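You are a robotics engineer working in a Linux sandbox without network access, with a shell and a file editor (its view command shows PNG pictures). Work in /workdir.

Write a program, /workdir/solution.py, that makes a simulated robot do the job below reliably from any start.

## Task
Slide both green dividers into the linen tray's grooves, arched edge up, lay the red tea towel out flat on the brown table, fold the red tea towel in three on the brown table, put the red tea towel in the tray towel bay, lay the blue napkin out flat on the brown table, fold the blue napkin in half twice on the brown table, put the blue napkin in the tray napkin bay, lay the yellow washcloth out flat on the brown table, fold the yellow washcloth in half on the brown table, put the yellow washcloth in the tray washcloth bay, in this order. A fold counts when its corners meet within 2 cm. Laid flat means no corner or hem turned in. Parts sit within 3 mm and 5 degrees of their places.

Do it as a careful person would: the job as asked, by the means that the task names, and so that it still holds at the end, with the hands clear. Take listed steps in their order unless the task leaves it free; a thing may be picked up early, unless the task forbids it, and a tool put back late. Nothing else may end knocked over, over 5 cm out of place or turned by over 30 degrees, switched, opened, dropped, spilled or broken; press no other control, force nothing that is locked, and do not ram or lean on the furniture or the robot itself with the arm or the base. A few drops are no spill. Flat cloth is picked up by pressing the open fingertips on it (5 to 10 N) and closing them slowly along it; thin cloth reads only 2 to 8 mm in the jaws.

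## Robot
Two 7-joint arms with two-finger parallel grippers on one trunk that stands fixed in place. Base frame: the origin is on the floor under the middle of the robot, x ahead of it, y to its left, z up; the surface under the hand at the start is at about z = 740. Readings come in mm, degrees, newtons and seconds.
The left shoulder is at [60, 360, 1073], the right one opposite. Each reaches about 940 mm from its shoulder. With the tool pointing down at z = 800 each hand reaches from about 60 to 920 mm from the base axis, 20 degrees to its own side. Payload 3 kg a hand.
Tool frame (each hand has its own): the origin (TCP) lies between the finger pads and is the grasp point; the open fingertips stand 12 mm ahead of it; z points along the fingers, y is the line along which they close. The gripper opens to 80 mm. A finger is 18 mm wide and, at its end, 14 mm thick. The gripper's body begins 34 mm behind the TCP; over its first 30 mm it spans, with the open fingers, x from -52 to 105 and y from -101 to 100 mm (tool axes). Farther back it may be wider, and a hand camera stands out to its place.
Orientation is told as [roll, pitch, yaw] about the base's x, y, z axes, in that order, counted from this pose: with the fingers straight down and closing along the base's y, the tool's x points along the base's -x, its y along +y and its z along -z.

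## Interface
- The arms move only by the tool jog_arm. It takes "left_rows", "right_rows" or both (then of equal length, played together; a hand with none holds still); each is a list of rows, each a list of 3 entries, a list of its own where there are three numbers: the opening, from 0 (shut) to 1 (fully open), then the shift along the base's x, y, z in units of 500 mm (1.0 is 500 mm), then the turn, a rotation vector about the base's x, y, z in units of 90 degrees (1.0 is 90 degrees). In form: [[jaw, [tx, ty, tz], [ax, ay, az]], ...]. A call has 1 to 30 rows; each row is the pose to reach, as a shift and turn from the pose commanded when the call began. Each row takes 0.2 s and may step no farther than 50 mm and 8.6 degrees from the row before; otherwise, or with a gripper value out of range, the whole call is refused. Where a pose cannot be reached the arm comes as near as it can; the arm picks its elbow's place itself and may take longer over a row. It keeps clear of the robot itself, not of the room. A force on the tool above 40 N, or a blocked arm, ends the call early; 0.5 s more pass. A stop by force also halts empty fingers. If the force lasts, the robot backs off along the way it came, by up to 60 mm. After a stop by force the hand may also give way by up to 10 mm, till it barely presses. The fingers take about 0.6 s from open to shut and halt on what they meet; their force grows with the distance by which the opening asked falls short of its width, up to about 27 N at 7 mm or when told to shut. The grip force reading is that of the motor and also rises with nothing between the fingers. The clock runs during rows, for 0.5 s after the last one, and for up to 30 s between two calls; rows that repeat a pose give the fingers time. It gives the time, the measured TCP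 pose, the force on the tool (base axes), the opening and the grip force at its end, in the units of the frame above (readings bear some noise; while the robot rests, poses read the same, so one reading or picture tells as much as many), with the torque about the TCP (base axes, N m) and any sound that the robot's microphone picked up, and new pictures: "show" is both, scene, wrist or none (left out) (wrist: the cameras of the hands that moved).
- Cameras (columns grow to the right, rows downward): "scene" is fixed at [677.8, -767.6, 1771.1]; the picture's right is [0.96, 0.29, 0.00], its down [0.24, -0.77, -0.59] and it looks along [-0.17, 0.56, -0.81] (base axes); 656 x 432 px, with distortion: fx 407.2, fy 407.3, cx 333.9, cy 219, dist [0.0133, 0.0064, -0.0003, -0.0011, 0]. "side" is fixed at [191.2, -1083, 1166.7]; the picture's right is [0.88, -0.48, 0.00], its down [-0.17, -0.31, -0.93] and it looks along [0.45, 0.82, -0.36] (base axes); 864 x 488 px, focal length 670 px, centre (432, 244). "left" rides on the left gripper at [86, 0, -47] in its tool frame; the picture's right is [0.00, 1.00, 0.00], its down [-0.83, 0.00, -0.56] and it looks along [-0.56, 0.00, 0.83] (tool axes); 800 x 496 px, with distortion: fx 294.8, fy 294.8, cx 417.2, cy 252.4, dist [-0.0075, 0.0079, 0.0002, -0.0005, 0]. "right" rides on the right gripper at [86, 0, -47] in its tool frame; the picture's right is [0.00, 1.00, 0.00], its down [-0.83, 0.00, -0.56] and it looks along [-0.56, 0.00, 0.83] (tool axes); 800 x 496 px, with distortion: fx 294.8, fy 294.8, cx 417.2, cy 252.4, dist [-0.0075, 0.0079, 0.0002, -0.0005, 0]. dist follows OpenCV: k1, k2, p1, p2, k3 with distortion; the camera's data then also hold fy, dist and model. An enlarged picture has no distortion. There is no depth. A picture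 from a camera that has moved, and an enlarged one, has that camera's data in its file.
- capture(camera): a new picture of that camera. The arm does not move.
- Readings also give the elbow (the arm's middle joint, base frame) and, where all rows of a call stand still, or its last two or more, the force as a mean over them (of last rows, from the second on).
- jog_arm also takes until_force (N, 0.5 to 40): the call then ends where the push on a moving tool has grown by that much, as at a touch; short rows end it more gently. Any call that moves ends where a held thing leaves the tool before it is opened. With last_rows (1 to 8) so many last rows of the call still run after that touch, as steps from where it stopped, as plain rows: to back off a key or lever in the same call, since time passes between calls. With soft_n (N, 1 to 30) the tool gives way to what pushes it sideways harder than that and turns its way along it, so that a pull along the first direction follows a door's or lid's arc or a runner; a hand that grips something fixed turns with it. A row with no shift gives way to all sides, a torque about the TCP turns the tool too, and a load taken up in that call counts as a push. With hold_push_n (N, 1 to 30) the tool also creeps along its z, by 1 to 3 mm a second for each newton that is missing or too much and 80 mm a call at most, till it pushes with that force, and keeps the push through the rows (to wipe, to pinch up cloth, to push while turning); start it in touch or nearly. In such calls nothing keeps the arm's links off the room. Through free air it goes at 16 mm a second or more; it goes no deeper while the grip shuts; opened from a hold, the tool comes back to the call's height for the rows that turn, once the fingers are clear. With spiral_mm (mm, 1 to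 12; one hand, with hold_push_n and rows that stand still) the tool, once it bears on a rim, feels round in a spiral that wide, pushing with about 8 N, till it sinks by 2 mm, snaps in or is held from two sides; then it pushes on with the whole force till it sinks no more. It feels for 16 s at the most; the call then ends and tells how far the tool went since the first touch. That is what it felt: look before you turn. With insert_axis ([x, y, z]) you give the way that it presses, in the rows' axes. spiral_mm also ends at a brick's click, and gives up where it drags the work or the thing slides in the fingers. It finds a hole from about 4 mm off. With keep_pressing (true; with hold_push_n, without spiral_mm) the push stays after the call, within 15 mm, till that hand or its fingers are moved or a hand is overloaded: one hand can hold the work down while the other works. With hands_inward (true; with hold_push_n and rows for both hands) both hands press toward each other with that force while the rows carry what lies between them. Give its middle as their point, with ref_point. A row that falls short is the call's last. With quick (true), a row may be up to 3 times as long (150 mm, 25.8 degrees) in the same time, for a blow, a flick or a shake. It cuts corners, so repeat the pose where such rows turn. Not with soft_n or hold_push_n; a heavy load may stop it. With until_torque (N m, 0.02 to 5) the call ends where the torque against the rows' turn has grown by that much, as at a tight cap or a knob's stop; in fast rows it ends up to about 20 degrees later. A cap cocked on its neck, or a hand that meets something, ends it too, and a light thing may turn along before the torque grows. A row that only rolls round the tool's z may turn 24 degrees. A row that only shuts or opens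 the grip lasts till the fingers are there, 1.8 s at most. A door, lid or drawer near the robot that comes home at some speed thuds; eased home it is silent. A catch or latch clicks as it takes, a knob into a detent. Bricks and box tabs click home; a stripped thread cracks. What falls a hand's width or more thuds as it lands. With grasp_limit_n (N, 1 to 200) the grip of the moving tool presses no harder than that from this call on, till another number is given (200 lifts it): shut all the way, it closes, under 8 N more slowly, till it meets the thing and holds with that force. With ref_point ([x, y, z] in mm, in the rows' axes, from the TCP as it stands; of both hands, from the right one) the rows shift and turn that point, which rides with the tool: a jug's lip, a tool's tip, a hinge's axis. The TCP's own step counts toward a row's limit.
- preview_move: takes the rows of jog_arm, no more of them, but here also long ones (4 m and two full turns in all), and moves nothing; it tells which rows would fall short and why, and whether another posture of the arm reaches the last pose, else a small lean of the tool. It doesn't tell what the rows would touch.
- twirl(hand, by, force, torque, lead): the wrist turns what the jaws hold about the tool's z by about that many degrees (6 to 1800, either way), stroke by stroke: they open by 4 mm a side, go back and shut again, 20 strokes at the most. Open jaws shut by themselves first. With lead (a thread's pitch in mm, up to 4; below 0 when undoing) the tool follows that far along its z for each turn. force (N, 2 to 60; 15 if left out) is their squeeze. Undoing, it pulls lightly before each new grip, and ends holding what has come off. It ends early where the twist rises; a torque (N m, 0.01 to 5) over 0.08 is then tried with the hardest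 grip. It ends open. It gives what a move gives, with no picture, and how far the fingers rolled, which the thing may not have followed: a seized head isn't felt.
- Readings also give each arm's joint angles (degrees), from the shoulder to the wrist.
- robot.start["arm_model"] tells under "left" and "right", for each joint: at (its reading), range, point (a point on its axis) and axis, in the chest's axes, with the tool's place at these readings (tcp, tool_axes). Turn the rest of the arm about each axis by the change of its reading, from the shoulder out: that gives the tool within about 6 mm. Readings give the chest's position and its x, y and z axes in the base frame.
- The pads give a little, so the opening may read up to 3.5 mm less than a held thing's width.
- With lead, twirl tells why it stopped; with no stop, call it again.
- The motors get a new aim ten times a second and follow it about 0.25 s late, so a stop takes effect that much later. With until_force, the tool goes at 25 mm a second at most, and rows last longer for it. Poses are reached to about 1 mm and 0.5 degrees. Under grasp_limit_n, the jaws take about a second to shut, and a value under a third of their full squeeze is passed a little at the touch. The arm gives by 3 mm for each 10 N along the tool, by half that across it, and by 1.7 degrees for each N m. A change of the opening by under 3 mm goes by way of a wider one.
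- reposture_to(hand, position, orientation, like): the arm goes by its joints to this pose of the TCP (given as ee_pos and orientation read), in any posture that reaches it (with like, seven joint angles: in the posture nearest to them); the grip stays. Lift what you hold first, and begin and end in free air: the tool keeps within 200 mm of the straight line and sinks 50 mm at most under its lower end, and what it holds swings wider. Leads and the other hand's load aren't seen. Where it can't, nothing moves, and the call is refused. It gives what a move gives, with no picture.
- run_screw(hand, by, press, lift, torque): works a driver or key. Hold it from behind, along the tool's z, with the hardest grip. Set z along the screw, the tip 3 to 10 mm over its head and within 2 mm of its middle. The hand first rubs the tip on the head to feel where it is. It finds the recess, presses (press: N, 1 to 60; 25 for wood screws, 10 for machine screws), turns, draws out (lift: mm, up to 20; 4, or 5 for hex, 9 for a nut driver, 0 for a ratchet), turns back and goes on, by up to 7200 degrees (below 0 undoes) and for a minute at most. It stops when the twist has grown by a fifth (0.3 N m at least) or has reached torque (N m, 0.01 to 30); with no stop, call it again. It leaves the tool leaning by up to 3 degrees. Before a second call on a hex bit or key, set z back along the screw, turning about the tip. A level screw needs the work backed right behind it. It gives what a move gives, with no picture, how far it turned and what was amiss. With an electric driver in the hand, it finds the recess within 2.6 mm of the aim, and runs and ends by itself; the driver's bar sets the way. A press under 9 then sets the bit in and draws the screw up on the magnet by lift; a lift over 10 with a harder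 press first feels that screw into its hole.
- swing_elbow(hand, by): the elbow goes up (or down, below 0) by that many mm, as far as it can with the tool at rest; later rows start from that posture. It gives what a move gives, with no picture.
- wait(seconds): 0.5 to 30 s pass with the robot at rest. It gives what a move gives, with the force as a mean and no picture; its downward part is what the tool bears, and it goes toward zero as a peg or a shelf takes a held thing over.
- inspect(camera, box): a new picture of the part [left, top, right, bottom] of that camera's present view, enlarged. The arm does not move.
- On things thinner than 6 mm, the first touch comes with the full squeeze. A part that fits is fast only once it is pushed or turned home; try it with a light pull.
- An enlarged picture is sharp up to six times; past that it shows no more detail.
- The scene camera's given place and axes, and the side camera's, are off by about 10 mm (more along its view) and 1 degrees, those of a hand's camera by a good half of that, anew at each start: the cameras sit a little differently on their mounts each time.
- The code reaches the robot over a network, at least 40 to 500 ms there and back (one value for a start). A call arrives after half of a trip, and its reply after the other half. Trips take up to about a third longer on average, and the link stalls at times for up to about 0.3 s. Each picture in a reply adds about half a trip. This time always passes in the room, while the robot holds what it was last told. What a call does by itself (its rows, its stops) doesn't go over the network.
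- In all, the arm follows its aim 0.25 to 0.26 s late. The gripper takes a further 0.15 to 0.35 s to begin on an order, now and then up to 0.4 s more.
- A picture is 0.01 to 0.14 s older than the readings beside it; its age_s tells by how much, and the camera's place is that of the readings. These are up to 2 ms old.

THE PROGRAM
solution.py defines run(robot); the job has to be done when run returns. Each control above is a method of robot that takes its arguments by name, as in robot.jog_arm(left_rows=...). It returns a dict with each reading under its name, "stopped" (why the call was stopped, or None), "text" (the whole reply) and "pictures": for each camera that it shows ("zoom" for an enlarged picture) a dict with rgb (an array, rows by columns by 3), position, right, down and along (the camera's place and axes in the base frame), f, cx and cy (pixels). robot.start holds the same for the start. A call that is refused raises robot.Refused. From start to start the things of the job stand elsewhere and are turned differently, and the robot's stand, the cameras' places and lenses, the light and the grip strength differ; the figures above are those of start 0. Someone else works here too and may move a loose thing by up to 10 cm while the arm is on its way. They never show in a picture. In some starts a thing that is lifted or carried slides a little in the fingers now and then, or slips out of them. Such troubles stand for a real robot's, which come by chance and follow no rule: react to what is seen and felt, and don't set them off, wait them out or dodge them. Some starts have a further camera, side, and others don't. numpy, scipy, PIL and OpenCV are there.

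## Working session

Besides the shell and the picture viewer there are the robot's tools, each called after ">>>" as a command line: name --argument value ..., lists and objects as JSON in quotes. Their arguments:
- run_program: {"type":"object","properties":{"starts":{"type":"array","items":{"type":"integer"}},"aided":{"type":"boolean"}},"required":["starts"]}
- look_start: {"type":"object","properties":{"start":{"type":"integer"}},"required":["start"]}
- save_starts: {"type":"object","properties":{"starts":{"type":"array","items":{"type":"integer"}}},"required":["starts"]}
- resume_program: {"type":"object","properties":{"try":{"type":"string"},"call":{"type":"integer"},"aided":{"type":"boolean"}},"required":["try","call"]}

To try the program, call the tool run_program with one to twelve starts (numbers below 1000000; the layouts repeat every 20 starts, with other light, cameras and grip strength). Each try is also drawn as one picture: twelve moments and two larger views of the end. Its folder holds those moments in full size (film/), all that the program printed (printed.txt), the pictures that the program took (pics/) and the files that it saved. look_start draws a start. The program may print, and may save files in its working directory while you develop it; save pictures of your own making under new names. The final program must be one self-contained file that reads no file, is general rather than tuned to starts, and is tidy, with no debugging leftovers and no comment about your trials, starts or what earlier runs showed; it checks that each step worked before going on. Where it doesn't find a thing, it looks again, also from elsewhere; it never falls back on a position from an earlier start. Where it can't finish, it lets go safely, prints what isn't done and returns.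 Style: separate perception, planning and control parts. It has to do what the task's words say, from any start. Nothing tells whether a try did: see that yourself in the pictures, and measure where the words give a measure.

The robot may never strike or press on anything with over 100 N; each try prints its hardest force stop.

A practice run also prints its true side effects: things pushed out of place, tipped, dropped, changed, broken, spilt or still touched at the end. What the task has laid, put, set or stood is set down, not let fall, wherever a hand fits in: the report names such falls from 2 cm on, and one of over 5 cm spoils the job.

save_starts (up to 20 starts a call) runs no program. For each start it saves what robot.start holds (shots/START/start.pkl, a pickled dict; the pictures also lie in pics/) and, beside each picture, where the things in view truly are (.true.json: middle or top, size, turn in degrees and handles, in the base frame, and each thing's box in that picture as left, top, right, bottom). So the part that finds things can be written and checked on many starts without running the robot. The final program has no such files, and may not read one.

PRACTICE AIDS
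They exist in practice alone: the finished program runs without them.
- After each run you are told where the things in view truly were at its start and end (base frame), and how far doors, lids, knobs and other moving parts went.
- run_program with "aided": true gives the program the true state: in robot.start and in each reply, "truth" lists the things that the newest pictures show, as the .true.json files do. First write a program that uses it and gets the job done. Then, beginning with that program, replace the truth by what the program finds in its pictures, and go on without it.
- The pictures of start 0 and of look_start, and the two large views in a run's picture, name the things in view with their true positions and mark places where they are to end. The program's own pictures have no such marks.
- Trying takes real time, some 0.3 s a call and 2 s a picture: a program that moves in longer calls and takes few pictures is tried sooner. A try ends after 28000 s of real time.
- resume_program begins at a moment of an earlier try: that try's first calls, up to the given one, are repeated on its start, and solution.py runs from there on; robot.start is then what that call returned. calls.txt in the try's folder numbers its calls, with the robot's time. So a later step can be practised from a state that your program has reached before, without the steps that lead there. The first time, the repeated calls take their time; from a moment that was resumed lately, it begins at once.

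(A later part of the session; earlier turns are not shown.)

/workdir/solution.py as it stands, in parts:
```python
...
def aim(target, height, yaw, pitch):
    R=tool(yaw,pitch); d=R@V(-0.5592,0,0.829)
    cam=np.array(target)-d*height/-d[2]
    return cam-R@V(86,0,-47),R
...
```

View /workdir/v/a.png

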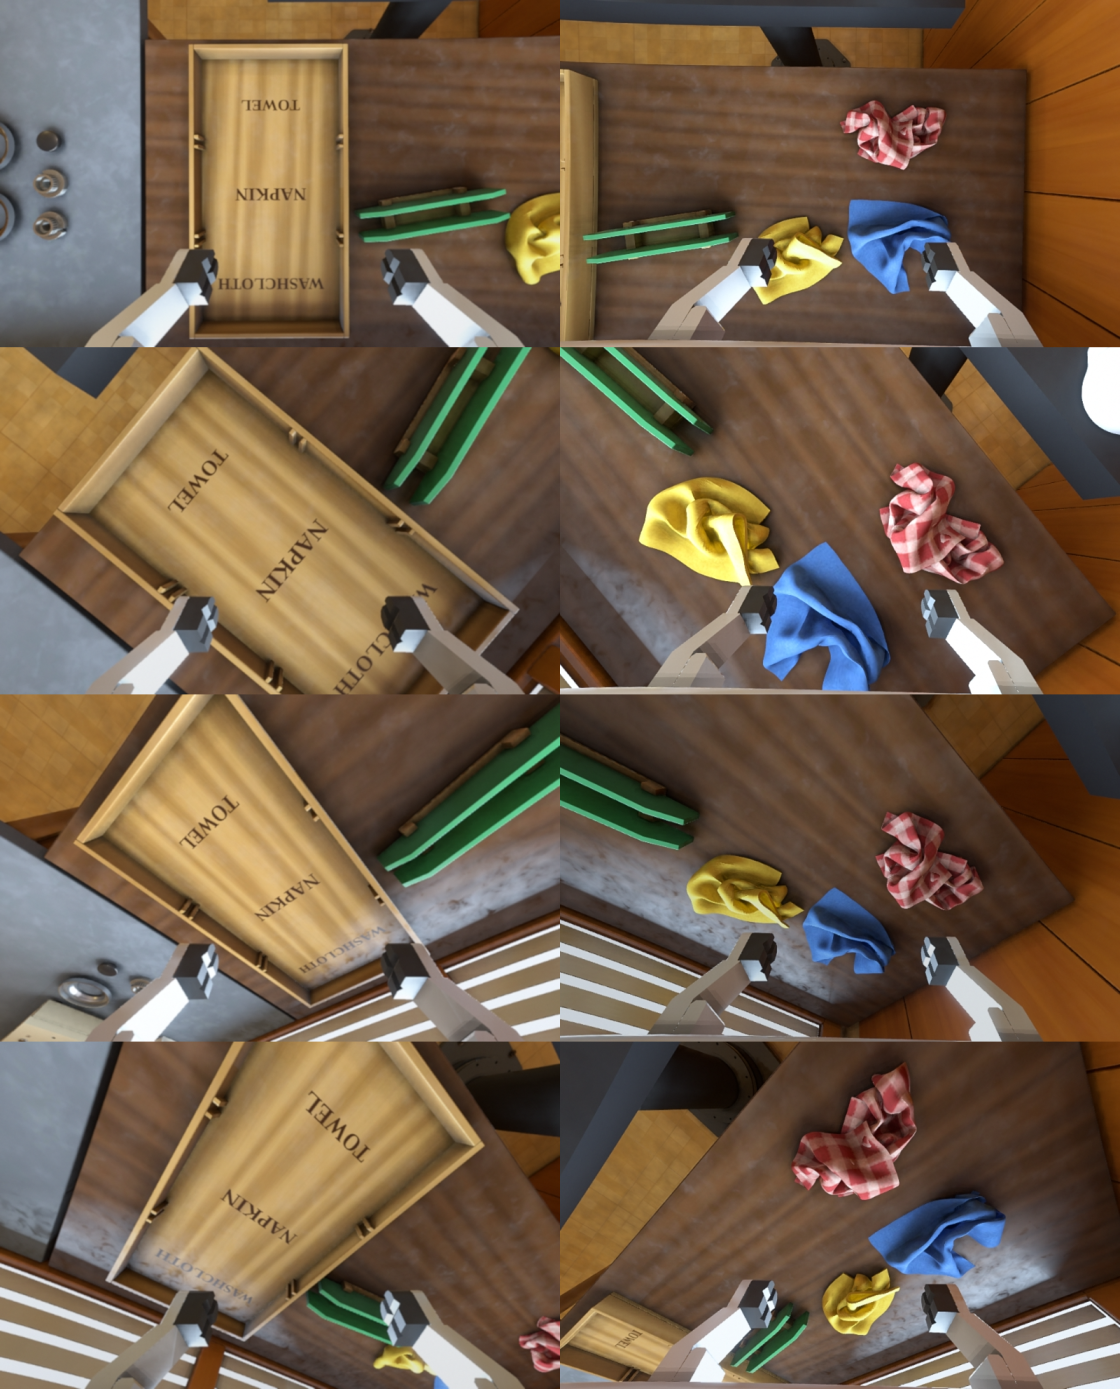

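View /workdir/v/b.png

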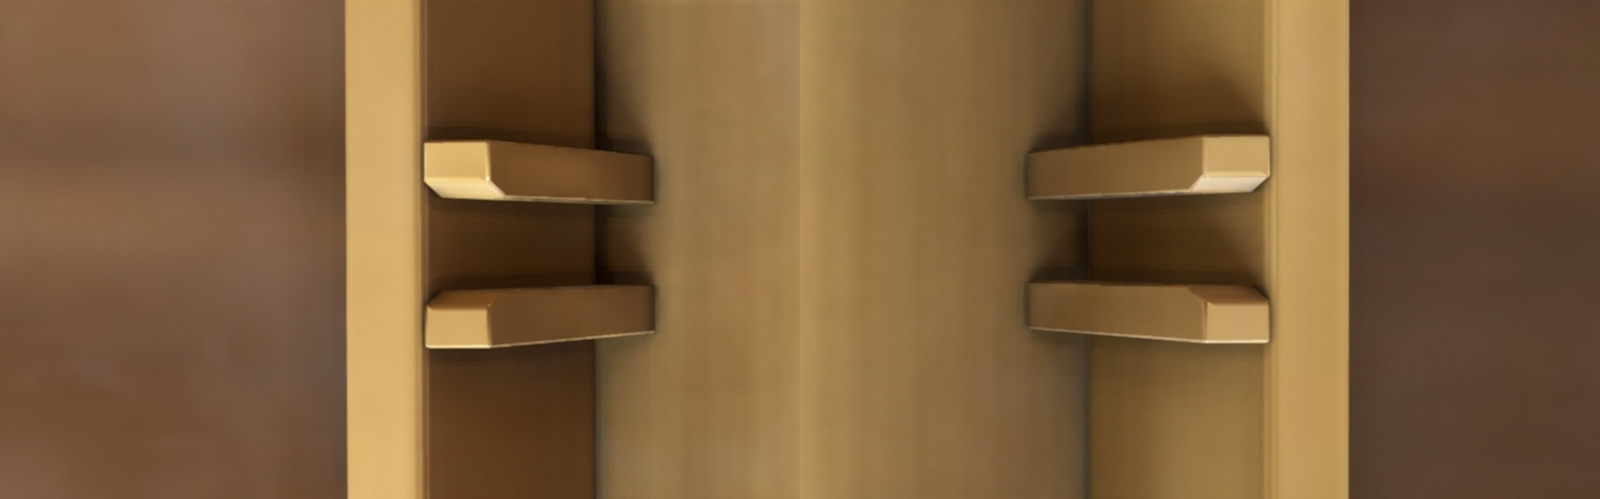

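```bash
mkdir -p /workdir/src; cd /workdir; cat > dev/cal_test.py <<'E'
import pickle,sys,time,math,numpy as np,cv2
from scipy.spatial.transform import Rotation as Rot
from scipy.optimize import least_squares
class View:
    def __init__(s,pic,mount=None):
        s.rgb=pic['rgb']; s.pic=pic
        A=np.column_stack([pic['right'],pic['down'],pic['along']]); u,_,vt=np.linalg.svd(A); s.A=u@vt
        s.c=np.array(pic['position'],float)
        if mount is not None:
            s.c=s.c+s.A@mount[:3]; s.A=s.A@Rot.from_rotvec(mount[3:]).as_matrix()
        s.K=np.array([[pic['f'],0,pic['cx']],[0,pic.get('fy',pic['f']),pic['cy']],[0,0,1]],float)
        s.dist=np.array(pic.get('dist',np.zeros(5)),float)
    def project(s,P):
        q=(np.asarray(P,float)-s.c)@s.A
        z=np.where(q[...,2]>1,q[...,2],np.nan)
        x,y=q[...,0]/z,q[...,1]/z; r2=x*x+y*y; k1,k2,p1,p2,k3=s.dist
        g=1+r2*(k1+r2*(k2+r2*k3))
        uv=np.stack([(x*g+2*p1*x*y+p2*(r2+2*x*x))*s.K[0,0]+s.K[0,2],(y*g+p1*(r2+2*y*y)+2*p2*x*y)*s.K[1,1]+s.K[1,2]],-1)
        return np.where((r2<3.5)[...,None],uv,-1e4)
    def norm(s,uv):
        n=cv2.undistortPoints(np.asarray(uv,float).reshape(-1,1,2),s.K,s.dist).reshape(-1,2)
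        return np.column_stack([n,np.ones(len(n))])
    def hit(s,uv,z):
        d=s.norm(uv)@s.A.T
        return s.c+d*((z-s.c[2])/d[:,2])[:,None]
def ortho(v,x0,y0,nx,ny,res,z):
    X,Y=np.meshgrid(x0+res*np.arange(nx),y0+res*np.arange(ny),indexing='ij')
    uv=v.project(np.stack([X,Y,np.full_like(X,z)],-1)).astype(np.float32)
    h,w=v.rgb.shape[:2]
    ok=(uv[...,0]>2)&(uv[...,0]<w-3)&(uv[...,1]>2)&(uv[...,1]<h-3)
    ok&=~((uv[...,1]>320)&(np.abs(uv[...,0]-v.K[0,2])>95))
    return cv2.remap(v.rgb,uv[...,0],uv[...,1],cv2.INTER_CUBIC),ok,uv
def calibrate(pics,T,z=750):
    vs=[View(p) for p in pics]; res=1.0; n=800
    sift=cv2.SIFT_create(1500,contrastThreshold=0.012); F=[]
    for v in vs:
        x0,y0=T[0]-n*res/2,T[1]-n*res/2
        im,ok,uv=ortho(v,x0,y0,n,n,res,z)
        g=cv2.cvtColor(im,cv2.COLOR_RGB2GRAY)
        kp,de=sift.detectAndCompute(g,cv2.erode(ok.astype(np.uint8),np.ones((15,15))))
        pt=np.array([k.pt for k in kp]); 
        W=np.column_stack([x0+res*pt[:,1],y0+res*pt[:,0],np.full(len(pt),z)])
        F.append((W,de,v.norm(v.project(W))))
    M=[]
    for i in range(len(vs)):
        for j in range(i):
            D=np.linalg.norm(F[i][0][:,None]-F[j][0][None],axis=2)<45
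            for m in cv2.BFMatcher().knnMatch(F[i][1],F[j][1],k=2,mask=D.astype(np.uint8)):
                if len(m)==2 and m[0].distance<0.7*m[1].distance and m[0].distance<260:
                    M.append((i,j,*F[i][2][m[0].queryIdx],*F[j][2][m[0].trainIdx]))
    M=np.array(M); I=M[:,0].astype(int); J=M[:,1].astype(int)
    A=np.array([v.A for v in vs]); C=np.array([v.c for v in vs])
    def gaps(m):
        R=Rot.from_rotvec(m[3:]).as_matrix(); c=C+A@m[:3]
        a=np.einsum('nij,nj->ni',A[I]@R,M[:,2:5]); b=np.einsum('nij,nj->ni',A[J]@R,M[:,5:8])
        nn=np.cross(a,b); nn/=np.linalg.norm(nn,axis=1)[:,None]
        return np.einsum('ni,ni->n',c[I]-c[J],nn)
    m=np.zeros(6); S=np.array([5,5,5,.01,.01,.01])
    for fs in (4,1.5,0.5):
        r=least_squares(lambda m:np.r_[gaps(m),0.5*m/S],m,loss='cauchy',f_scale=fs,x_scale=S); m=r.x
    g=gaps(m); cov=np.linalg.inv(r.jac.T@r.jac)*0.25
    print(len(M),(abs(g)<1).sum(),'med %.2f'%np.median(abs(g)),m[:3].round(2),np.degrees(m[3:]).round(2),'sd',np.sqrt(np.diag(cov))[:3].round(2),np.degrees(np.sqrt(np.diag(cov))[3:]).round(2))
    return m
if __name__=='__main__':
  out={}
  for st in (1,2,4,8,12,13):
    d=pickle.load(open(f'runs/003_start{st}/cal.pkl','rb'))
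    for h,T in (('left',(540,250)),('right',(600,-430))):
        t=time.time()
        out[st,h]=calibrate([x['pictures'][h] for x in d],T)
        calibrate([d[i]['pictures'][h] for i in (0,1,3,4)],T)
    print(time.time()-t)
  pickle.dump(out,open('dev/mounts.pkl','wb'))
E
python3 dev/cal_test.py
```

```text
2659 1929 med 0.44 [  1.86  -1.29 -16.95] [-0.21 -0.41 -1.1 ] sd [0.04 0.03 0.61] [0.   0.   0.06]
1337 1098 med 0.30 [  1.84  -1.16 -11.12] [-0.17 -0.43 -1.18] sd [0.03 0.03 1.45] [0.   0.   0.08]
2472 2076 med 0.31 [-3.84 -0.58  0.69] [0.04 0.08 0.22] sd [0.12 0.1  0.5 ] [0.02 0.02 0.05]
1066 865 med 0.22 [-3.62 -0.79 -0.71] [-0.02  0.03 -0.07] sd [0.15 0.12 0.95] [0.02 0.02 0.07]
2.2940056324005127
2139 1507 med 0.40 [-0.73 -2.28 -4.54] [ 0.02 -0.12 -0.32] sd [0.1  0.13 0.7 ] [0.02 0.02 0.06]
1096 850 med 0.35 [  0.25   0.26 -12.49] [ 0.34 -0.14 -0.3 ] sd [0.06 0.07 2.28] [0.01 0.01 0.1 ]
2637 2165 med 0.22 [ 0.26 -1.67  8.94] [ 0.04 -0.07  0.14] sd [0.09 0.11 0.43] [0.02 0.01 0.05]
1115 896 med 0.24 [-0.01 -1.55  8.74] [ 0.05 -0.03  0.05] sd [0.11 0.17 0.94] [0.03 0.02 0.1 ]
2.5261030197143555
2634 2034 med 0.35 [-0.31 -0.74  1.37] [ 0.09 -0.15 -0.42] sd [0.04 0.04 0.44] [0.01 0.01 0.03]
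1295 1063 med 0.27 [-0.32 -0.78  1.52] [ 0.07 -0.14 -0.36] sd [0.04 0.03 1.16] [0.01 0.01 0.07]
2991 2415 med 0.28 [-2.89  6.29 -1.84] [-0.18 -0.05  0.03] sd [0.09 0.1  0.35] [0.02 0.01 0.05]
1242 1027 med 0.25 [-2.95  6.07  0.72] [-0.19 -0.03  0.27] sd [0.12 0.15 0.77] [0.02 0.02 0.08]
2.476574420928955
2549 1824 med 0.40 [ 2.93  3.41 -1.25] [-0.79  0.11 -0.41] sd [0.1  0.12 0.56] [0.02 0.02 0.06]
1269 970 med 0.32 [ 2.88  3.35 -2.46] [-0.8   0.12 -0.35] sd [0.14 0.18 1.65] [0.03 0.02 0.08]
2861 2124 med 0.34 [ 0.4  -0.92 -0.31] [-0.3   0.25  0.33] sd [0.06 0.06 0.49] [0.01 0.01 0.05]
1163 914 med 0.30 [ 0.34 -1.13 -1.33] [-0.35  0.27  0.09] sd [0.08 0.06 1.08] [0.01 0.01 0.1 ]
2.6707019805908203
2728 1839 med 0.47 [-4.82 -1.9  -1.71] [-0.31  0.47  0.17] sd [0.11 0.08 0.48] [0.01 0.02 0.04]
1298 917 med 0.36 [ 0.06 -1.75 -0.17] [-0.49 -0.17  1.25] sd [0.04 0.03 1.54] [0.01 0.01 0.08]
2762 2169 med 0.26 [-0.32  0.01  0.18] [0.02 0.3  0.47] sd [0.05 0.05 0.45] [0.01 0.01 0.04]
1194 980 med 0.22 [-0.21  0.14 -0.6 ] [0.04 0.28 0.6 ] sd [0.04 0.04 1.01] [0.01 0.01 0.07]
2.3462862968444824
2149 1551 med 0.48 [ 8.56  0.05 -1.48] [-0.19  0.14 -0.25] sd [0.14 0.12 0.52] [0.02 0.02 0.05]
1087 840 med 0.44 [ 8.59 -0.44 -1.79] [-0.28  0.13 -0.03] sd [0.18 0.16 1.27] [0.03 0.03 0.08]
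3366 2622 med 0.33 [ 4.36 -2.77 10.05] [ 0.52  0.53 -0.5 ] sd [0.09 0.07 0.33] [0.01 0.01 0.03]
1408 1135 med 0.24 [ 3.83 -2.45 11.42] [ 0.58  0.62 -0.48] sd [0.13 0.12 0.72] [0.02 0.02 0.05]
3.203941583633423
```

```bash
cd /workdir; cat > dev/cal2.py <<'E'
import sys; sys.path.insert(0,'dev')
from cal_test import *
def matches(pics,T,z=745):
    vs=[View(p) for p in pics]; res=1.0; n=900
    sift=cv2.SIFT_create(2000,contrastThreshold=0.008); F=[]
    for v in vs:
        x0,y0=T[0]-n*res/2,T[1]-n*res/2
        im,ok,uv=ortho(v,x0,y0,n,n,res,z)
        g=cv2.cvtColor(im,cv2.COLOR_RGB2GRAY)
        kp,de=sift.detectAndCompute(g,cv2.erode(ok.astype(np.uint8),np.ones((15,15))))
        pt=np.array([k.pt for k in kp]); 
        W=np.column_stack([x0+res*pt[:,1],y0+res*pt[:,0],np.full(len(pt),z)])
        F.append((W,de,v.norm(v.project(W))))
    M=[]
    for i in range(len(vs)):
        for j in range(i):
            D=np.linalg.norm(F[i][0][:,None]-F[j][0][None],axis=2)<45
            for m in cv2.BFMatcher().knnMatch(F[i][1],F[j][1],k=2,mask=D.astype(np.uint8)):
                if len(m)==2 and m[0].distance<0.7*m[1].distance and m[0].distance<260:
                    M.append((i,j,*F[i][2][m[0].queryIdx],*F[j][2][m[0].trainIdx]))
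    return vs,np.array(M)
def tri(vs,M,m,per=None):
    I=M[:,0].astype(int); J=M[:,1].astype(int)
    A=np.array([v.A for v in vs]); C=np.array([v.c for v in vs])
    R=Rot.from_rotvec(m[3:]).as_matrix(); c=C+A@m[:3]; AA=A@R
    if per is not None:
        c=c+per[:,:3]; AA=Rot.from_rotvec(per[:,3:]).as_matrix()@AA
    a=np.einsum('nij,nj->ni',AA[I],M[:,2:5]); b=np.einsum('nij,nj->ni',AA[J],M[:,5:8])
    nn=np.cross(a,b); L=np.linalg.norm(nn,axis=1); nn/=L[:,None]
    d=c[J]-c[I]; s=np.einsum('ni,ni->n',np.cross(d,b),nn)/L
    return np.einsum('ni,ni->n',d,nn),c[I]+a*s[:,None],L/np.linalg.norm(a,axis=1)/np.linalg.norm(b,axis=1)
if __name__=='__main__':
  for st in (1,2,4,8,12,13):
    d=pickle.load(open(f'runs/003_start{st}/cal.pkl','rb'))
    for h,T in (('left',(540,250)),('right',(600,-430))):
        vs,M=matches([x['pictures'][h] for x in d],T)
        S=np.array([5,5,5,.01,.01,.01]); m=np.zeros(6); n=len(vs)
        for fs in (4,1.5,0.5):
            m=least_squares(lambda m:np.r_[tri(vs,M,m)[0],0.5*m/S],m,loss='cauchy',f_scale=fs,x_scale=S).x
        g,P,sn=tri(vs,M,m); ok=(abs(g)<1)&(sn>0.2)
        hist,e=np.histogram(P[ok,2],np.arange(700,810,2)); 
        print(st,h,m[:3].round(1),np.degrees(m[3:]).round(2),'med',np.median(abs(g)).round(2),'modes',[(int(e[k]+1),int(hist[k])) for k in np.argsort(-hist)[:5]])
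        Sp=np.tile([.5,.5,.5,.002,.002,.002],n)
        f=lambda x:np.r_[tri(vs,M,x[:6],x[6:].reshape(n,6))[0],0.5*x[:6]/S,0.5*x[6:]/Sp]
        x=least_squares(f,np.r_[m,np.zeros(6*n)],loss='cauchy',f_scale=0.5,x_scale=np.r_[S,Sp]).x
        g,P,sn=tri(vs,M,x[:6],x[6:].reshape(n,6)); per=x[6:].reshape(n,6);ok=(abs(g)<1)&(sn>0.2)
        hist,e=np.histogram(P[ok,2],np.arange(700,810,2)); 
        print('     ',x[:3].round(1),np.degrees(x[3:6]).round(2),'med',np.median(abs(g)).round(2),'per',per[:,:3].std(0).round(2),np.degrees(per[:,3:]).std(0).round(2),[(int(e[k]+1),int(hist[k])) for k in np.argsort(-hist)[:5]])
E
python3 dev/cal2.py
```

```text
1 left [  1.9  -1.3 -17. ] [-0.2  -0.41 -1.03] med 0.44 modes [(741, 296), (739, 209), (783, 88), (743, 61), (781, 39)]
      [  0.4  -0.7 373.8] [ 0.  0. -0.] med 0.0 per [ 5.77  3.98 44.75] [0. 0. 0.] [(741, 1975), (701, 0), (705, 0), (703, 0), (709, 0)]
1 right [-3.7 -0.5  0.1] [0.06 0.06 0.19] med 0.37 modes [(747, 628), (749, 512), (739, 71), (751, 60), (783, 42)]
      [  0.   -3.8 367.6] [ 0. -0.  0.] med 0.0 per [ 5.98  5.54 43.69] [0. 0. 0.] [(747, 1897), (701, 0), (705, 0), (703, 0), (709, 0)]
2 left [-0.6 -2.1 -5.2] [ 0.04 -0.14 -0.35] med 0.44 modes [(741, 131), (783, 89), (785, 62), (781, 54), (743, 52)]
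      [ 3.00e-01 -1.60e+00  3.77e+02] [ 0.  0. -0.] med 0.0 per [ 7.41  4.34 44.79] [0. 0. 0.] [(739, 1662), (701, 0), (705, 0), (703, 0), (709, 0)]
2 right [ 1.  -1.9  9. ] [ 0.01 -0.19  0.32] med 0.28 modes [(749, 838), (747, 415), (739, 33), (745, 32), (785, 32)]
      [ 3.000e-01 -1.600e+00  3.803e+02] [ 0.  0. -0.] med 0.0 per [ 7.96  4.27 42.87] [0. 0. 0.] [(737, 1968), (701, 0), (705, 0), (703, 0), (709, 0)]
4 left [-0.2 -0.7  1.5] [ 0.09 -0.17 -0.41] med 0.36 modes [(741, 542), (739, 180), (743, 83), (783, 76), (781, 45)]
      [  1.3  -2.1 375. ] [0. 0. 0.] med 0.0 per [ 6.45  4.8  44.1 ] [0. 0. 0.] [(743, 2153), (701, 0), (705, 0), (703, 0), (709, 0)]
4 right [-2.8  6.3 -1.8] [-0.18 -0.08  0.16] med 0.33 modes [(747, 768), (749, 663), (739, 70), (741, 65), (751, 48)]
      [-1.000e-01 -1.500e+00  3.847e+02] [-0.  0. -0.] med 0.0 per [ 8.75  4.14 44.82] [0. 0. 0.] [(733, 2340), (701, 0), (705, 0), (703, 0), (709, 0)]
8 left [ 3.2  3.6 -1.5] [-0.76  0.06 -0.4 ] med 0.44 modes [(741, 153), (739, 92), (783, 91), (781, 70), (743, 68)]
      [ -2.5  -4.1 384.4] [-0. -0.  0.] med 0.0 per [ 9.06  5.09 44.2 ] [0. 0. 0.] [(735, 2046), (701, 0), (705, 0), (703, 0), (709, 0)]
8 right [ 0.3 -0.9  0.4] [-0.29  0.26  0.24] med 0.38 modes [(747, 781), (749, 363), (783, 57), (745, 52), (739, 42)]
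      [ -1.   -5.7 378.4] [-0. -0. -0.] med 0.0 per [ 6.89  5.35 44.07] [0. 0. 0.] [(737, 2146), (701, 0), (705, 0), (703, 0), (709, 0)]
12 left [-4.8 -1.8 -2. ] [-0.29  0.46  0.12] med 0.49 modes [(741, 218), (743, 107), (739, 95), (783, 95), (785, 74)]
      [  1.9   0.  379.1] [-0.  0. -0.] med 0.0 per [ 7.28  4.65 44.04] [0. 0. 0.] [(739, 2028), (701, 0), (705, 0), (703, 0), (709, 0)]
12 right [-0.3 -0.   0.2] [0.01 0.3  0.47] med 0.3 modes [(747, 672), (749, 512), (739, 67), (745, 41), (783, 32)]
      [ -0.6  -1.8 369.9] [ 0. -0.  0.] med 0.0 per [ 7.32  4.54 43.83] [0. 0. 0.] [(745, 2082), (701, 0), (705, 0), (703, 0), (709, 0)]
13 left [ 8.7  0.3 -2.5] [-0.16  0.11 -0.11] med 0.45 modes [(741, 305), (739, 140), (743, 76), (783, 52), (751, 40)]
      [  0.4  -3.6 378.3] [0. 0. 0.] med 0.0 per [ 6.25  4.53 44.25] [0. 0. 0.] [(739, 1758), (701, 0), (705, 0), (703, 0), (709, 0)]
13 right [ 4.5 -2.8 10.3] [ 0.51  0.52 -0.46] med 0.36 modes [(749, 1069), (747, 450), (739, 137), (741, 133), (785, 82)]
      [ -1.   -1.2 373.7] [-0. -0.  0.] med 0.0 per [ 4.47  5.8  44.69] [0. 0. 0.] [(741, 2775), (701, 0), (705, 0), (703, 0), (709, 0)]
```

```bash
cd /workdir; cat > dev/lib1.py <<'E'
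import math, time, pickle, os
import numpy as np, cv2
from scipy.spatial.transform import Rotation as Rot

R_DOWN = np.diag([-1.0, 1.0, -1.0])
ZT=740.0; TIP=12.3
def V(*a): return np.array(a, float)
def unit(v): v=np.array(v,float); return v/np.linalg.norm(v)
def tool(yaw=0.0, pitch=0.0, roll=0.0):
    return Rot.from_euler('xyz', [roll, pitch, yaw], degrees=True).as_matrix() @ R_DOWN
LOG=None
def log(*a):
    global LOG
    if LOG is None: LOG=open('log.txt','w')
    print(*a,file=LOG,flush=True)
class Bot:
    def __init__(s, robot):
        s.r = robot; s.last = robot.start; s.jaw = {h: min(1,max(0,robot.start[h+'_gripper_width']/80)) for h in ('left','right')}
        for h in s.jaw:
            if s.jaw[h]<0.15: s.jaw[h]=0
        s.n=0; s.t0=time.time(); s.aim={}; s.T={}
        for h in s.jaw: s.sync(h)
        s.note(robot.start)
    def note(s,r):
        for t in r.get('truth') or []: s.T[t['name']]=t
    def sync(s,h): s.aim[h]=(s.pos(h),s.rot(h))
    def pos(s,h): return np.array(s.last[h+'_ee_pos'],float)
    def rot(s,h):
        r,p,y = s.last[h+'_orientation']; return tool(y,p,r)
    def log(s,tag='',hs=('left','right')):
        l=s.last
        log(f"[{s.n}] {tag} t={l['t']:.1f}",(l['stopped'] or '')[:70],*[f"{h[0]}:{l[h+'_ee_pos']} {l[h+'_orientation']} F{l.get(h+'_mean force',l[h+'_contact_force'])} w{l[h+'_gripper_width']}" for h in hs],*[k+l[k] for k in l if 'reach' in k or 'sound' in k or 'short' in k])
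    def call(s,name,**kw):
        r=getattr(s.r,name)(**kw); s.n+=1
        if 'left_ee_pos' in r: s.last=r
        s.note(r)
        return r
    def move(s, paths, step=48, astep=8.4, hold=0, tag='', **kw):
        hs=list(paths); cur={h:(*s.aim[h],s.jaw[h]) for h in hs}
        seq={h:[] for h in hs}
        for i in range(len(paths[hs[0]])):
            nxt={}; n=1
            for h in hs:
                p,R,j=paths[h][i]; c=cur[h]
                p=c[0] if p is None else np.array(p,float); R=c[1] if R is None else R; j=c[2] if j is None else j
                nxt[h]=(p,R,j)
                n=max(n,math.ceil(np.linalg.norm(p-c[0])/step),math.ceil(np.degrees(Rot.from_matrix(R@c[1].T).magnitude())/astep))
            for h in hs:
                c=cur[h]; p,R,j=nxt[h]; rv=Rot.from_matrix(R@c[1].T).as_rotvec()
                for k in range(1,n+1):
                    a=k/n; seq[h].append((c[0]+a*(p-c[0]),Rot.from_rotvec(a*rv).as_matrix()@c[1],j))
            cur=nxt
        for h in hs: seq[h]+= [seq[h][-1]]*hold
        N=len(seq[hs[0]])
        for a in range(0,N,30):
            rows={}
            for h in hs:
                b=s.aim[h]
                rows[h+'_rows']=[[float(j),((p-b[0])/500).tolist(),(Rot.from_matrix(R@b[1].T).as_rotvec()/(np.pi/2)).tolist()] for p,R,j in seq[h][a:a+30]]
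                e=seq[h][min(N,a+30)-1]; s.aim[h]=e[:2]; s.jaw[h]=e[2]
            k=dict(kw)
            if a+30<N: k.pop('show',None)
            r=s.call('jog_arm',**rows,**k)
            for h in hs:
                if r['stopped'] or 'hold_push_n' in kw or np.linalg.norm(s.pos(h)-s.aim[h][0])>8: s.sync(h)
            if r['stopped']: break
        s.log(tag,hs)
        return r
    def go(s,h,p=None,R=None,j=None,**kw): return s.move({h:[(p,R,j)]},**kw)
    def shot(s,cam,name,box=None):
        r=s.call('inspect',camera=cam,box=box) if box else s.call('capture',camera=cam)
        p=list(r['pictures'].values())[0]
        cv2.imwrite(f's{s.n:03d}_{name}.jpg',p['rgb'][:,:,::-1]); return p
    def zoom(s,cam,name,P,half):
        c=s.r.start['pictures'][cam]; q=np.array(P)-c['position']; d=q@c['along']
        u=c['cx']+c['f']*(q@c['right'])/d; v=c['cy']+c['f']*(q@c['down'])/d; H,W=c['rgb'].shape[:2]
        hh=min(H/2,c['f']*half/d); hw=min(W/2,hh*W/H); u=min(max(u,hw),W-hw); v=min(max(v,hh),H-hh)
        return s.shot(cam,name,[int(u-hw),int(v-hh),int(u+hw),int(v+hh)])
    def corners(s,name,tag=''):
        t=s.T[name]; c=np.array(t['corners'])
        log('    T',tag,name[:3],c.astype(int).tolist(),'top',t['top_z'],'sides',[int(np.linalg.norm(c[i]-c[(i+1)%4])) for i in range(4)],'diag',[int(np.linalg.norm(c[i]-c[i+2])) for i in range(2)])
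        return c
    def top(s,h,xy,name,height=430,other=None):
        R=tool(0,24); d=R@V(-0.5592,0,0.829); cam=V(xy[0],xy[1],ZT)+V(0,0,height)
        paths={h:[(cam-R@V(86,0,-47),R,1)]}
        if other: paths.update(other)
        s.move(paths,hold=2,tag='top')
        return s.shot(h,name,[150,20,684,351])
    def pinch(s,targets,opening=30,force=7,rows=6):
        """targets: hand -> (xy,R)"""
        j=opening/80
        s.move({h:[(V(*xy[:2],max(ZT+120,min(s.aim[h][0][2],ZT+200))),R,j),(V(*xy[:2],ZT+TIP+8),R,j)] for h,(xy,R) in targets.items()},hold=1,tag='above')
        s.move({h:[(None,None,j)]*4+[(None,None,j*(1-(k+1)/rows)) for k in range(rows)] for h in targets},hold=2,hold_push_n=force,tag='pinch')
RED,BLUE,YEL='red tea towel','blue napkin','yellow washcloth'
E
cat > dev/e3.py <<'E'
def run(robot):
    b=Bot(robot); key=round(robot.start['left_ee_pos'][0])
    name={573:RED,553:BLUE,505:YEL,557:RED,483:BLUE,542:YEL}[key]; second=key in (557,483,542)
    b.shot('scene','s'); c=b.corners(name); cen=np.array(b.T[name]['centre'])
    p=c[0,:2]+unit(cen[:2]-c[0,:2])*(15 if second else 25)
    d=unit(cen[:2]-c[0,:2]); yaw=np.degrees(np.arctan2(d[1],d[0]))-(90 if second else 0)
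    yaw=(yaw+90)%180-90
    b.go('right',V(450,-420,1050))
    b.pinch({'left':(p,tool(yaw))},opening=40 if second else 25)
    b.shot('left','pinched')
    L={RED:580,BLUE:480,YEL:420}[name]
    b.move({'left':[(V(*p,ZT+L*0.6),None,None),(V(470,-100,ZT+L),tool(0),None)]},tag='lift')
    b.call('wait',seconds=1.5)
    b.zoom('side','hang',V(470,-100,ZT+L/2),330); b.corners(name,'hang')
    b.shot('left','hang')
    D=b.aim['left'][0][2]-min(b.corners(name)[:,2])
    b.move({'left':[(V(470,-180,ZT+D+10),None,None),(V(470,-180+D*0.35,ZT+D*0.55),None,None),(V(470,-180+D*0.8,ZT+D*0.15),None,None),(V(470,-180+D*1.05,ZT+TIP+4),None,None)]},step=30,tag='lay')
    b.go('left',j=0.5,hold=3,tag='open')
    b.go('left',b.aim['left'][0]+V(0,0,100))
    b.top('left',(480,30),'top'); b.corners(name,'laid')
E
cat dev/lib1.py dev/e3.py > solution.py
```

```text
(no output)
```

>>> run_program --starts '[0,5,6,7,10,11]' --aided true

```text
start 0: the program ran to its end; ended at 32 s after 14 calls; force stops 0; side effects: none; picture: runs/004_start0/film.png
truly, at the start (base frame, mm): tray divider middle [779.0, -143.0, 771.0], turned 1.0 degrees; tray divider middle [827.0, -142.0, 771.0], turned 1.0 degrees; red tea towel middle [449.0, 341.0, 761.0]; brown table top [655.0, -60.0, 740.0], turned 90.0 degrees; tray towel bay top [434.0, -480.0, 748.0], turned 90.0 degrees; blue napkin middle [675.0, 374.0, 756.0]; tray napkin bay top [625.0, -480.0, 748.0], turned 90.0 degrees; yellow washcloth middle [716.0, 123.0, 758.0]; tray washcloth bay top [817.0, -480.0, 748.0], turned 90.0 degrees; slotted rest middle [803.0, -142.0, 750.0], turned -89.0 degrees; linen tray middle [625.0, -480.0, 762.0], turned 0.0 degrees
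truly, at the end (base frame, mm): tray divider middle [779.0, -143.0, 771.0], turned 1.0 degrees; tray divider middle [827.0, -142.0, 771.0], turned 1.0 degrees; red tea towel middle [489.0, 11.0, 750.0]; brown table top [655.0, -60.0, 740.0], turned 90.0 degrees; tray towel bay top [434.0, -480.0, 748.0], turned 90.0 degrees; blue napkin middle [675.0, 374.0, 756.0]; tray napkin bay top [625.0, -480.0, 748.0], turned 90.0 degrees; yellow washcloth middle [716.0, 123.0, 758.0]; tray washcloth bay top [817.0, -480.0, 748.0], turned 90.0 degrees; linen tray middle [625.0, -480.0, 762.0], turned 0.0 degrees

start 5: the program ran to its end; ended at 29 s after 14 calls; force stops 0; side effects: none; picture: runs/004_start5/film.png
truly, at the start (base frame, mm): tray divider middle [786.0, -131.0, 771.0], turned 2.0 degrees; tray divider middle [834.0, -129.0, 771.0], turned 2.0 degrees; red tea towel middle [449.0, 340.0, 761.0]; brown table top [655.0, -60.0, 740.0], turned 90.0 degrees; tray towel bay top [434.0, -480.0, 748.0], turned 90.0 degrees; blue napkin middle [675.0, 374.0, 756.0]; tray napkin bay top [625.0, -480.0, 748.0], turned 90.0 degrees; yellow washcloth middle [716.0, 122.0, 758.0]; tray washcloth bay top [817.0, -480.0, 748.0], turned 90.0 degrees; linen tray middle [625.0, -480.0, 762.0], turned 0.0 degrees; slotted rest middle [810.0, -130.0, 750.0], turned -88.0 degrees
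truly, at the end (base frame, mm): tray divider middle [786.0, -131.0, 771.0], turned 2.0 degrees; tray divider middle [834.0, -129.0, 771.0], turned 2.0 degrees; red tea towel middle [449.0, 392.0, 757.0]; brown table top [655.0, -60.0, 740.0], turned 90.0 degrees; tray towel bay top [434.0, -480.0, 748.0], turned 90.0 degrees; blue napkin middle [674.0, 373.0, 756.0]; tray napkin bay top [625.0, -480.0, 748.0], turned 90.0 degrees; yellow washcloth middle [716.0, 122.0, 758.0]; tray washcloth bay top [817.0, -480.0, 748.0], turned 90.0 degrees; linen tray middle [625.0, -480.0, 762.0], turned 0.0 degrees

start 6: the program ran to its end; ended at 25 s after 14 calls; force stops 0; side effects: none; picture: runs/004_start6/film.png
truly, at the start (base frame, mm): tray divider middle [775.0, -142.0, 771.0], turned 16.0 degrees; tray divider middle [821.0, -129.0, 771.0], turned 16.0 degrees; red tea towel middle [449.0, 341.0, 761.0]; brown table top [655.0, -60.0, 740.0], turned 90.0 degrees; tray towel bay top [434.0, -480.0, 748.0], turned 90.0 degrees; blue napkin middle [675.0, 374.0, 756.0]; tray napkin bay top [625.0, -480.0, 748.0], turned 90.0 degrees; yellow washcloth middle [716.0, 123.0, 758.0]; tray washcloth bay top [817.0, -480.0, 748.0], turned 90.0 degrees; slotted rest middle [798.0, -136.0, 750.0], turned -74.0 degrees; linen tray middle [625.0, -480.0, 762.0], turned 0.0 degrees
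truly, at the end (base frame, mm): tray divider middle [775.0, -142.0, 771.0], turned 16.0 degrees; tray divider middle [821.0, -129.0, 771.0], turned 16.0 degrees; red tea towel middle [449.0, 341.0, 761.0]; brown table top [655.0, -60.0, 740.0], turned 90.0 degrees; tray towel bay top [434.0, -480.0, 748.0], turned 90.0 degrees; blue napkin middle [675.0, 374.0, 756.0]; tray napkin bay top [625.0, -480.0, 748.0], turned 90.0 degrees; yellow washcloth middle [498.0, -56.0, 751.0]; tray washcloth bay top [817.0, -480.0, 748.0], turned 90.0 degrees; linen tray middle [625.0, -480.0, 762.0], turned 0.0 degrees

start 7: the program ran to its end; ended at 28 s after 14 calls; force stops 0; side effects: none; picture: runs/004_start7/film.png
truly, at the start (base frame, mm): tray divider middle [790.0, -138.0, 771.0], turned 7.0 degrees; tray divider middle [838.0, -132.0, 771.0], turned 7.0 degrees; red tea towel middle [449.0, 341.0, 761.0]; brown table top [655.0, -60.0, 740.0], turned 90.0 degrees; tray towel bay top [434.0, -480.0, 748.0], turned 90.0 degrees; blue napkin middle [675.0, 374.0, 756.0]; tray napkin bay top [625.0, -480.0, 748.0], turned 90.0 degrees; yellow washcloth middle [716.0, 123.0, 758.0]; tray washcloth bay top [817.0, -480.0, 748.0], turned 90.0 degrees; linen tray middle [625.0, -480.0, 762.0], turned 0.0 degrees; slotted rest middle [814.0, -135.0, 750.0], turned -83.0 degrees
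truly, at the end (base frame, mm): tray divider middle [790.0, -138.0, 771.0], turned 7.0 degrees; tray divider middle [838.0, -132.0, 771.0], turned 7.0 degrees; red tea towel middle [454.0, 82.0, 751.0]; brown table top [655.0, -60.0, 740.0], turned 90.0 degrees; tray towel bay top [434.0, -480.0, 748.0], turned 90.0 degrees; blue napkin middle [675.0, 374.0, 756.0]; tray napkin bay top [625.0, -480.0, 748.0], turned 90.0 degrees; yellow washcloth middle [716.0, 123.0, 758.0]; tray washcloth bay top [817.0, -480.0, 748.0], turned 90.0 degrees; linen tray middle [625.0, -480.0, 762.0], turned 0.0 degrees

start 10: the program ran to its end; ended at 26 s after 14 calls; force stops 0; side effects: none; picture: runs/004_start10/film.png
truly, at the start (base frame, mm): tray divider middle [765.0, -152.0, 771.0], turned -9.0 degrees; tray divider middle [812.0, -159.0, 771.0], turned -9.0 degrees; red tea towel middle [449.0, 340.0, 761.0]; brown table top [655.0, -60.0, 740.0], turned 90.0 degrees; tray towel bay top [434.0, -480.0, 748.0], turned 90.0 degrees; blue napkin middle [675.0, 374.0, 756.0]; tray napkin bay top [625.0, -480.0, 748.0], turned 90.0 degrees; yellow washcloth middle [716.0, 122.0, 758.0]; tray washcloth bay top [817.0, -480.0, 748.0], turned 90.0 degrees; linen tray middle [625.0, -480.0, 762.0], turned 0.0 degrees; slotted rest middle [789.0, -156.0, 750.0], turned -99.0 degrees
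truly, at the end (base frame, mm): tray divider middle [765.0, -152.0, 771.0], turned -9.0 degrees; tray divider middle [812.0, -159.0, 771.0], turned -9.0 degrees; red tea towel middle [449.0, 341.0, 760.0]; brown table top [655.0, -60.0, 740.0], turned 90.0 degrees; tray towel bay top [434.0, -480.0, 748.0], turned 90.0 degrees; blue napkin middle [476.0, 24.0, 745.0]; tray napkin bay top [625.0, -480.0, 748.0], turned 90.0 degrees; yellow washcloth middle [716.0, 122.0, 758.0]; tray washcloth bay top [817.0, -480.0, 748.0], turned 90.0 degrees; linen tray middle [625.0, -480.0, 762.0], turned 0.0 degrees

start 11: the program ran to its end; ended at 30 s after 14 calls; force stops 0; side effects: none; picture: runs/004_start11/film.png
truly, at the start (base frame, mm): tray divider middle [762.0, -142.0, 771.0], turned 16.0 degrees; tray divider middle [808.0, -129.0, 771.0], turned 16.0 degrees; red tea towel middle [449.0, 341.0, 761.0]; brown table top [655.0, -60.0, 740.0], turned 90.0 degrees; tray towel bay top [434.0, -480.0, 748.0], turned 90.0 degrees; blue napkin middle [675.0, 374.0, 756.0]; tray napkin bay top [625.0, -480.0, 748.0], turned 90.0 degrees; yellow washcloth middle [716.0, 123.0, 758.0]; tray washcloth bay top [817.0, -480.0, 748.0], turned 90.0 degrees; slotted rest middle [785.0, -136.0, 750.0], turned -74.0 degrees; linen tray middle [625.0, -480.0, 762.0], turned 0.0 degrees
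truly, at the end (base frame, mm): tray divider middle [762.0, -142.0, 771.0], turned 16.0 degrees; tray divider middle [808.0, -129.0, 771.0], turned 16.0 degrees; red tea towel middle [449.0, 360.0, 759.0]; brown table top [655.0, -60.0, 740.0], turned 90.0 degrees; tray towel bay top [434.0, -480.0, 748.0], turned 90.0 degrees; blue napkin middle [675.0, 374.0, 756.0]; tray napkin bay top [625.0, -480.0, 748.0], turned 90.0 degrees; yellow washcloth middle [699.0, 127.0, 756.0]; tray washcloth bay top [817.0, -480.0, 748.0], turned 90.0 degrees; linen tray middle [625.0, -480.0, 762.0], turned 0.0 degrees
```

```bash
cd /workdir; cat > dev/sheet.py <<'E'
import sys,glob,cv2,numpy as np,os
# sheet.py out cols width patterns...
out,cols,w=sys.argv[1],int(sys.argv[2]),int(sys.argv[3]); fs=[f for p in sys.argv[4:] for f in sorted(glob.glob(p))]
ims=[]
for f in fs:
    im=cv2.imread(f); im=cv2.resize(im,(w,int(im.shape[0]*w/im.shape[1])),interpolation=cv2.INTER_AREA)
    lab=os.path.basename(os.path.dirname(f)).split('start')[-1]+' '+os.path.basename(f)[:-4]
    cv2.putText(im,lab,(3,14),0,0.45,(0,0,0),3); cv2.putText(im,lab,(3,14),0,0.45,(255,255,255),1); ims.append(im)
H=max(i.shape[0] for i in ims); ims=[np.pad(i,((0,H-i.shape[0]),(0,0),(0,0))) for i in ims]
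while len(ims)%cols: ims.append(ims[0]*0)
cv2.imwrite(out,np.vstack([np.hstack(ims[i:i+cols]) for i in range(0,len(ims),cols)])); print(len(fs))
E
for d in runs/004_*; do echo $d; grep -v "above\|top t\|\]  t" $d/log.txt | cut -c1-200; done; python3 dev/sheet.py v/a.png 4 400 'runs/004_*/s0[01][1-9]_[pht]*.jpg' 'runs/004_*/s010_[pht]*.jpg' ; ls runs/004_start0
```

```text
runs/004_start0
    T  red [[400, 239, 753], [491, 260, 741], [467, 422, 741], [400, 454, 747]] top 804.0 sides [94, 163, 74, 215] diag [195, 214]
[4] pinch t=9.4  l:[412.5, 258.3, 755.2] [-0.1, 0.2, 64.5] F[0.07, -0.39, 5.78] w2.5
[6] lift t=13.7  l:[469.3, -100.1, 1317.5] [0.0, -0.3, 0.1] F[-0.2, 0.9, -0.6] w2.3
    T hang red [[445, -92, 1299], [449, -187, 987], [536, -135, 1217], [527, -70, 1294]] top 1326.0 sides [326, 251, 101, 85] diag [129, 337]
    T  red [[445, -92, 1299], [446, -178, 985], [529, -148, 1216], [533, -73, 1280]] top 1326.0 sides [325, 247, 98, 92] diag [130, 324]
[10] lay t=22.2  l:[469.6, 173.1, 755.5] [-0.1, -0.3, 0.1] F[-0.5, -0.5, 3.4] w2.3
[11] open t=28.4  l:[469.0, 173.7, 754.5] [-0.1, -0.3, 0.1] F[-0.09, 0.12, 0.78] w40.0
    T laid red [[406, -165, 765], [530, -133, 757], [568, 126, 743], [463, 192, 743]] top 778.0 sides [128, 262, 124, 362] diag [333, 332]
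runs/004_start10
    T  blu [[594, 246, 741], [720, 255, 745], [741, 446, 750], [629, 450, 770]] top 791.0 sides [126, 192, 113, 209] diag [248, 216]
[4] pinch t=7.6  l:[603.5, 257.4, 753.5] [0.2, -0.2, -32.4] F[-0.19, 0.65, 6.07] w1.9
[6] lift t=11.6  l:[469.5, -101.0, 1215.8] [-0.4, 0.4, 0.2] F[0.0, -0.5, -0.4] w1.9
    T hang blu [[381, -74, 930], [436, -173, 965], [552, -134, 938], [449, -42, 864]] top 1220.0 sides [118, 125, 156, 100] diag [181, 165]
    T  blu [[379, -66, 931], [432, -167, 963], [555, -113, 937], [455, -36, 856]] top 1220.0 sides [118, 136, 149, 110] diag [182, 170]
[10] lay t=19.8  l:[468.7, 202.5, 753.6] [-0.4, 0.1, 0.1] F[-0.5, -1.8, 7.1] w1.9
[11] open t=22.1  l:[468.5, 202.8, 753.9] [-0.3, 0.2, 0.1] F[-0.06, 0.24, 0.24] w40.1
    T laid blu [[290, 4, 740], [526, -138, 741], [575, 116, 750], [467, 208, 747]] top 769.0 sides [275, 258, 141, 270] diag [306, 351]
runs/004_start11
    T  yel [[634, 149, 743], [679, 44, 743], [822, 59, 756], [725, 230, 763]] top 796.0 sides [114, 144, 196, 123] diag [208, 192]
[4] pinch t=13.4  l:[651.4, 145.9, 771.8] [-0.3, -0.1, 72.8] F[1.38, -0.03, 7.42] w0.0
[6] lift t=16.9  l:[467.0, -97.8, 1158.0] [0.4, 0.0, -0.5] F[0.3, 0.3, -0.4] w0.0
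    T hang yel [[655, 235, 748], [663, 50, 743], [807, 57, 752], [709, 235, 756]] top 786.0 sides [185, 144, 203, 54] diag [234, 191]
    T  yel [[655, 235, 748], [663, 50, 743], [807, 57, 752], [709, 235, 756]] top 786.0 sides [185, 144, 203, 54] diag [234, 191]
[10] lay t=24.7  l:[467.1, 259.0, 754.6] [0.2, 0.1, -0.3] F[0.5, -1.1, 0.0] w0.0
[11] open t=26.5  l:[467.8, 258.3, 754.2] [0.3, 0.2, -0.2] F[-0.1, -0.17, 0.66] w39.7
    T laid yel [[655, 235, 748], [663, 50, 743], [807, 57, 752], [709, 235, 756]] top 786.0 sides [185, 144, 203, 54] diag [234, 191]
runs/004_start5
    T  blu [[594, 246, 741], [720, 255, 745], [741, 446, 750], [629, 450, 770]] top 791.0 sides [126, 192, 113, 209] diag [248, 216]
[4] pinch t=9.1  l:[608.1, 265.2, 753.7] [-0.5, -0.1, 57.7] F[-0.29, 0.25, 6.16] w0.0
[6] lift t=13.1  l:[464.5, -101.7, 1215.3] [0.5, -0.1, -0.2] F[-0.9, 0.4, -0.5] w0.0
    T hang blu [[589, 244, 741], [726, 262, 741], [798, 380, 745], [629, 449, 741]] top 790.0 sides [138, 138, 182, 208] diag [249, 210]
    T  blu [[589, 244, 741], [726, 262, 741], [798, 380, 745], [629, 449, 741]] top 790.0 sides [138, 138, 182, 208] diag [249, 210]
[10] lay t=21.8  l:[472.1, 321.7, 756.4] [0.5, -0.2, -0.2] F[-3.4, -3.3, 17.6] w0.0
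[11] open t=24.7  l:[472.3, 322.4, 757.8] [0.7, -0.2, -0.1] F[0.09, -0.42, 1.26] w39.8
    T laid blu [[589, 244, 741], [726, 262, 741], [798, 380, 745], [629, 449, 741]] top 790.0 sides [138, 138, 182, 208] diag [249, 210]
runs/004_start6
    T  yel [[634, 149, 743], [679, 44, 743], [822, 59, 756], [725, 230, 763]] top 796.0 sides [114, 144, 196, 123] diag [208, 192]
[4] pinch t=8.0  l:[658.7, 141.6, 765.2] [0.0, -0.4, -17.4] F[-0.04, 0.99, 7.21] w3.4
[6] lift t=11.6  l:[468.2, -101.2, 1156.4] [0.0, 0.4, -0.2] F[0.7, -0.2, -0.7] w3.0
    T hang yel [[418, -141, 933], [477, -152, 919], [559, -91, 1017], [468, -43, 1081]] top 1159.0 sides [61, 141, 121, 184] diag [171, 195]
    T  yel [[414, -135, 934], [472, -152, 919], [557, -93, 1016], [468, -42, 1082]] top 1159.0 sides [62, 141, 121, 182] diag [170, 196]
[10] lay t=18.7  l:[470.8, 70.8, 759.1] [-0.5, -0.2, -0.2] F[0.3, -3.4, 14.7] w3.0
[11] open t=21.5  l:[470.6, 71.4, 759.8] [-0.4, -0.2, -0.3] F[-0.07, -0.04, 0.11] w40.2
    T laid yel [[401, -149, 745], [520, -183, 743], [586, 53, 743], [473, 75, 751]] top 768.0 sides [123, 245, 115, 235] diag [273, 262]
runs/004_start7
    T  red [[400, 239, 753], [491, 260, 741], [467, 422, 741], [400, 454, 747]] top 804.0 sides [94, 163, 74, 215] diag [195, 214]
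[4] pinch t=8.8  l:[408.7, 252.2, 757.3] [0.4, -0.3, -25.7] F[-0.53, 0.41, 5.73] w1.6
[6] lift t=12.8  l:[468.0, -100.3, 1318.4] [-0.2, 0.1, -0.1] F[0.7, 0.2, -0.3] w1.6
    T hang red [[407, -104, 892], [438, -185, 910], [535, -104, 1226], [491, -42, 1117]] top 1317.0 sides [88, 340, 132, 248] diag [357, 257]
    T  red [[409, -119, 892], [445, -196, 912], [537, -93, 1227], [486, -42, 1116]] top 1317.0 sides [87, 343, 132, 249] diag [359, 258]
[10] lay t=21.4  l:[468.6, 269.1, 756.4] [-0.6, 0.3, 0.2] F[0.4, -1.2, 4.8] w1.6
[11] open t=24.1  l:[468.6, 270.0, 756.9] [-0.4, 0.3, 0.2] F[0.06, -0.08, 0.24] w39.8
    T laid red [[379, -97, 747], [496, -90, 741], [557, 257, 742], [452, 281, 757]] top 776.0 sides [117, 352, 108, 385] diag [396, 373]
24
calls.txt
film
film.png
log.txt
pics
printed.txt
s001_s.jpg
s005_pinched.jpg
s008_hang.jpg
s009_hang.jpg
s014_top.jpg
solution.py
```

```bash
cd /workdir; python3 dev/sheet.py v/a.png 4 400 'runs/004_*/s0[01][589]_[ph]*.jpg' 'runs/004_*/*top.jpg'; python3 dev/sheet.py v/a.png 4 420 $(for s in 0 7 10 6 5; do echo runs/004_start$s/s00[589]*.jpg runs/004_start$s/s014*; done)
```

```text
24
20
```

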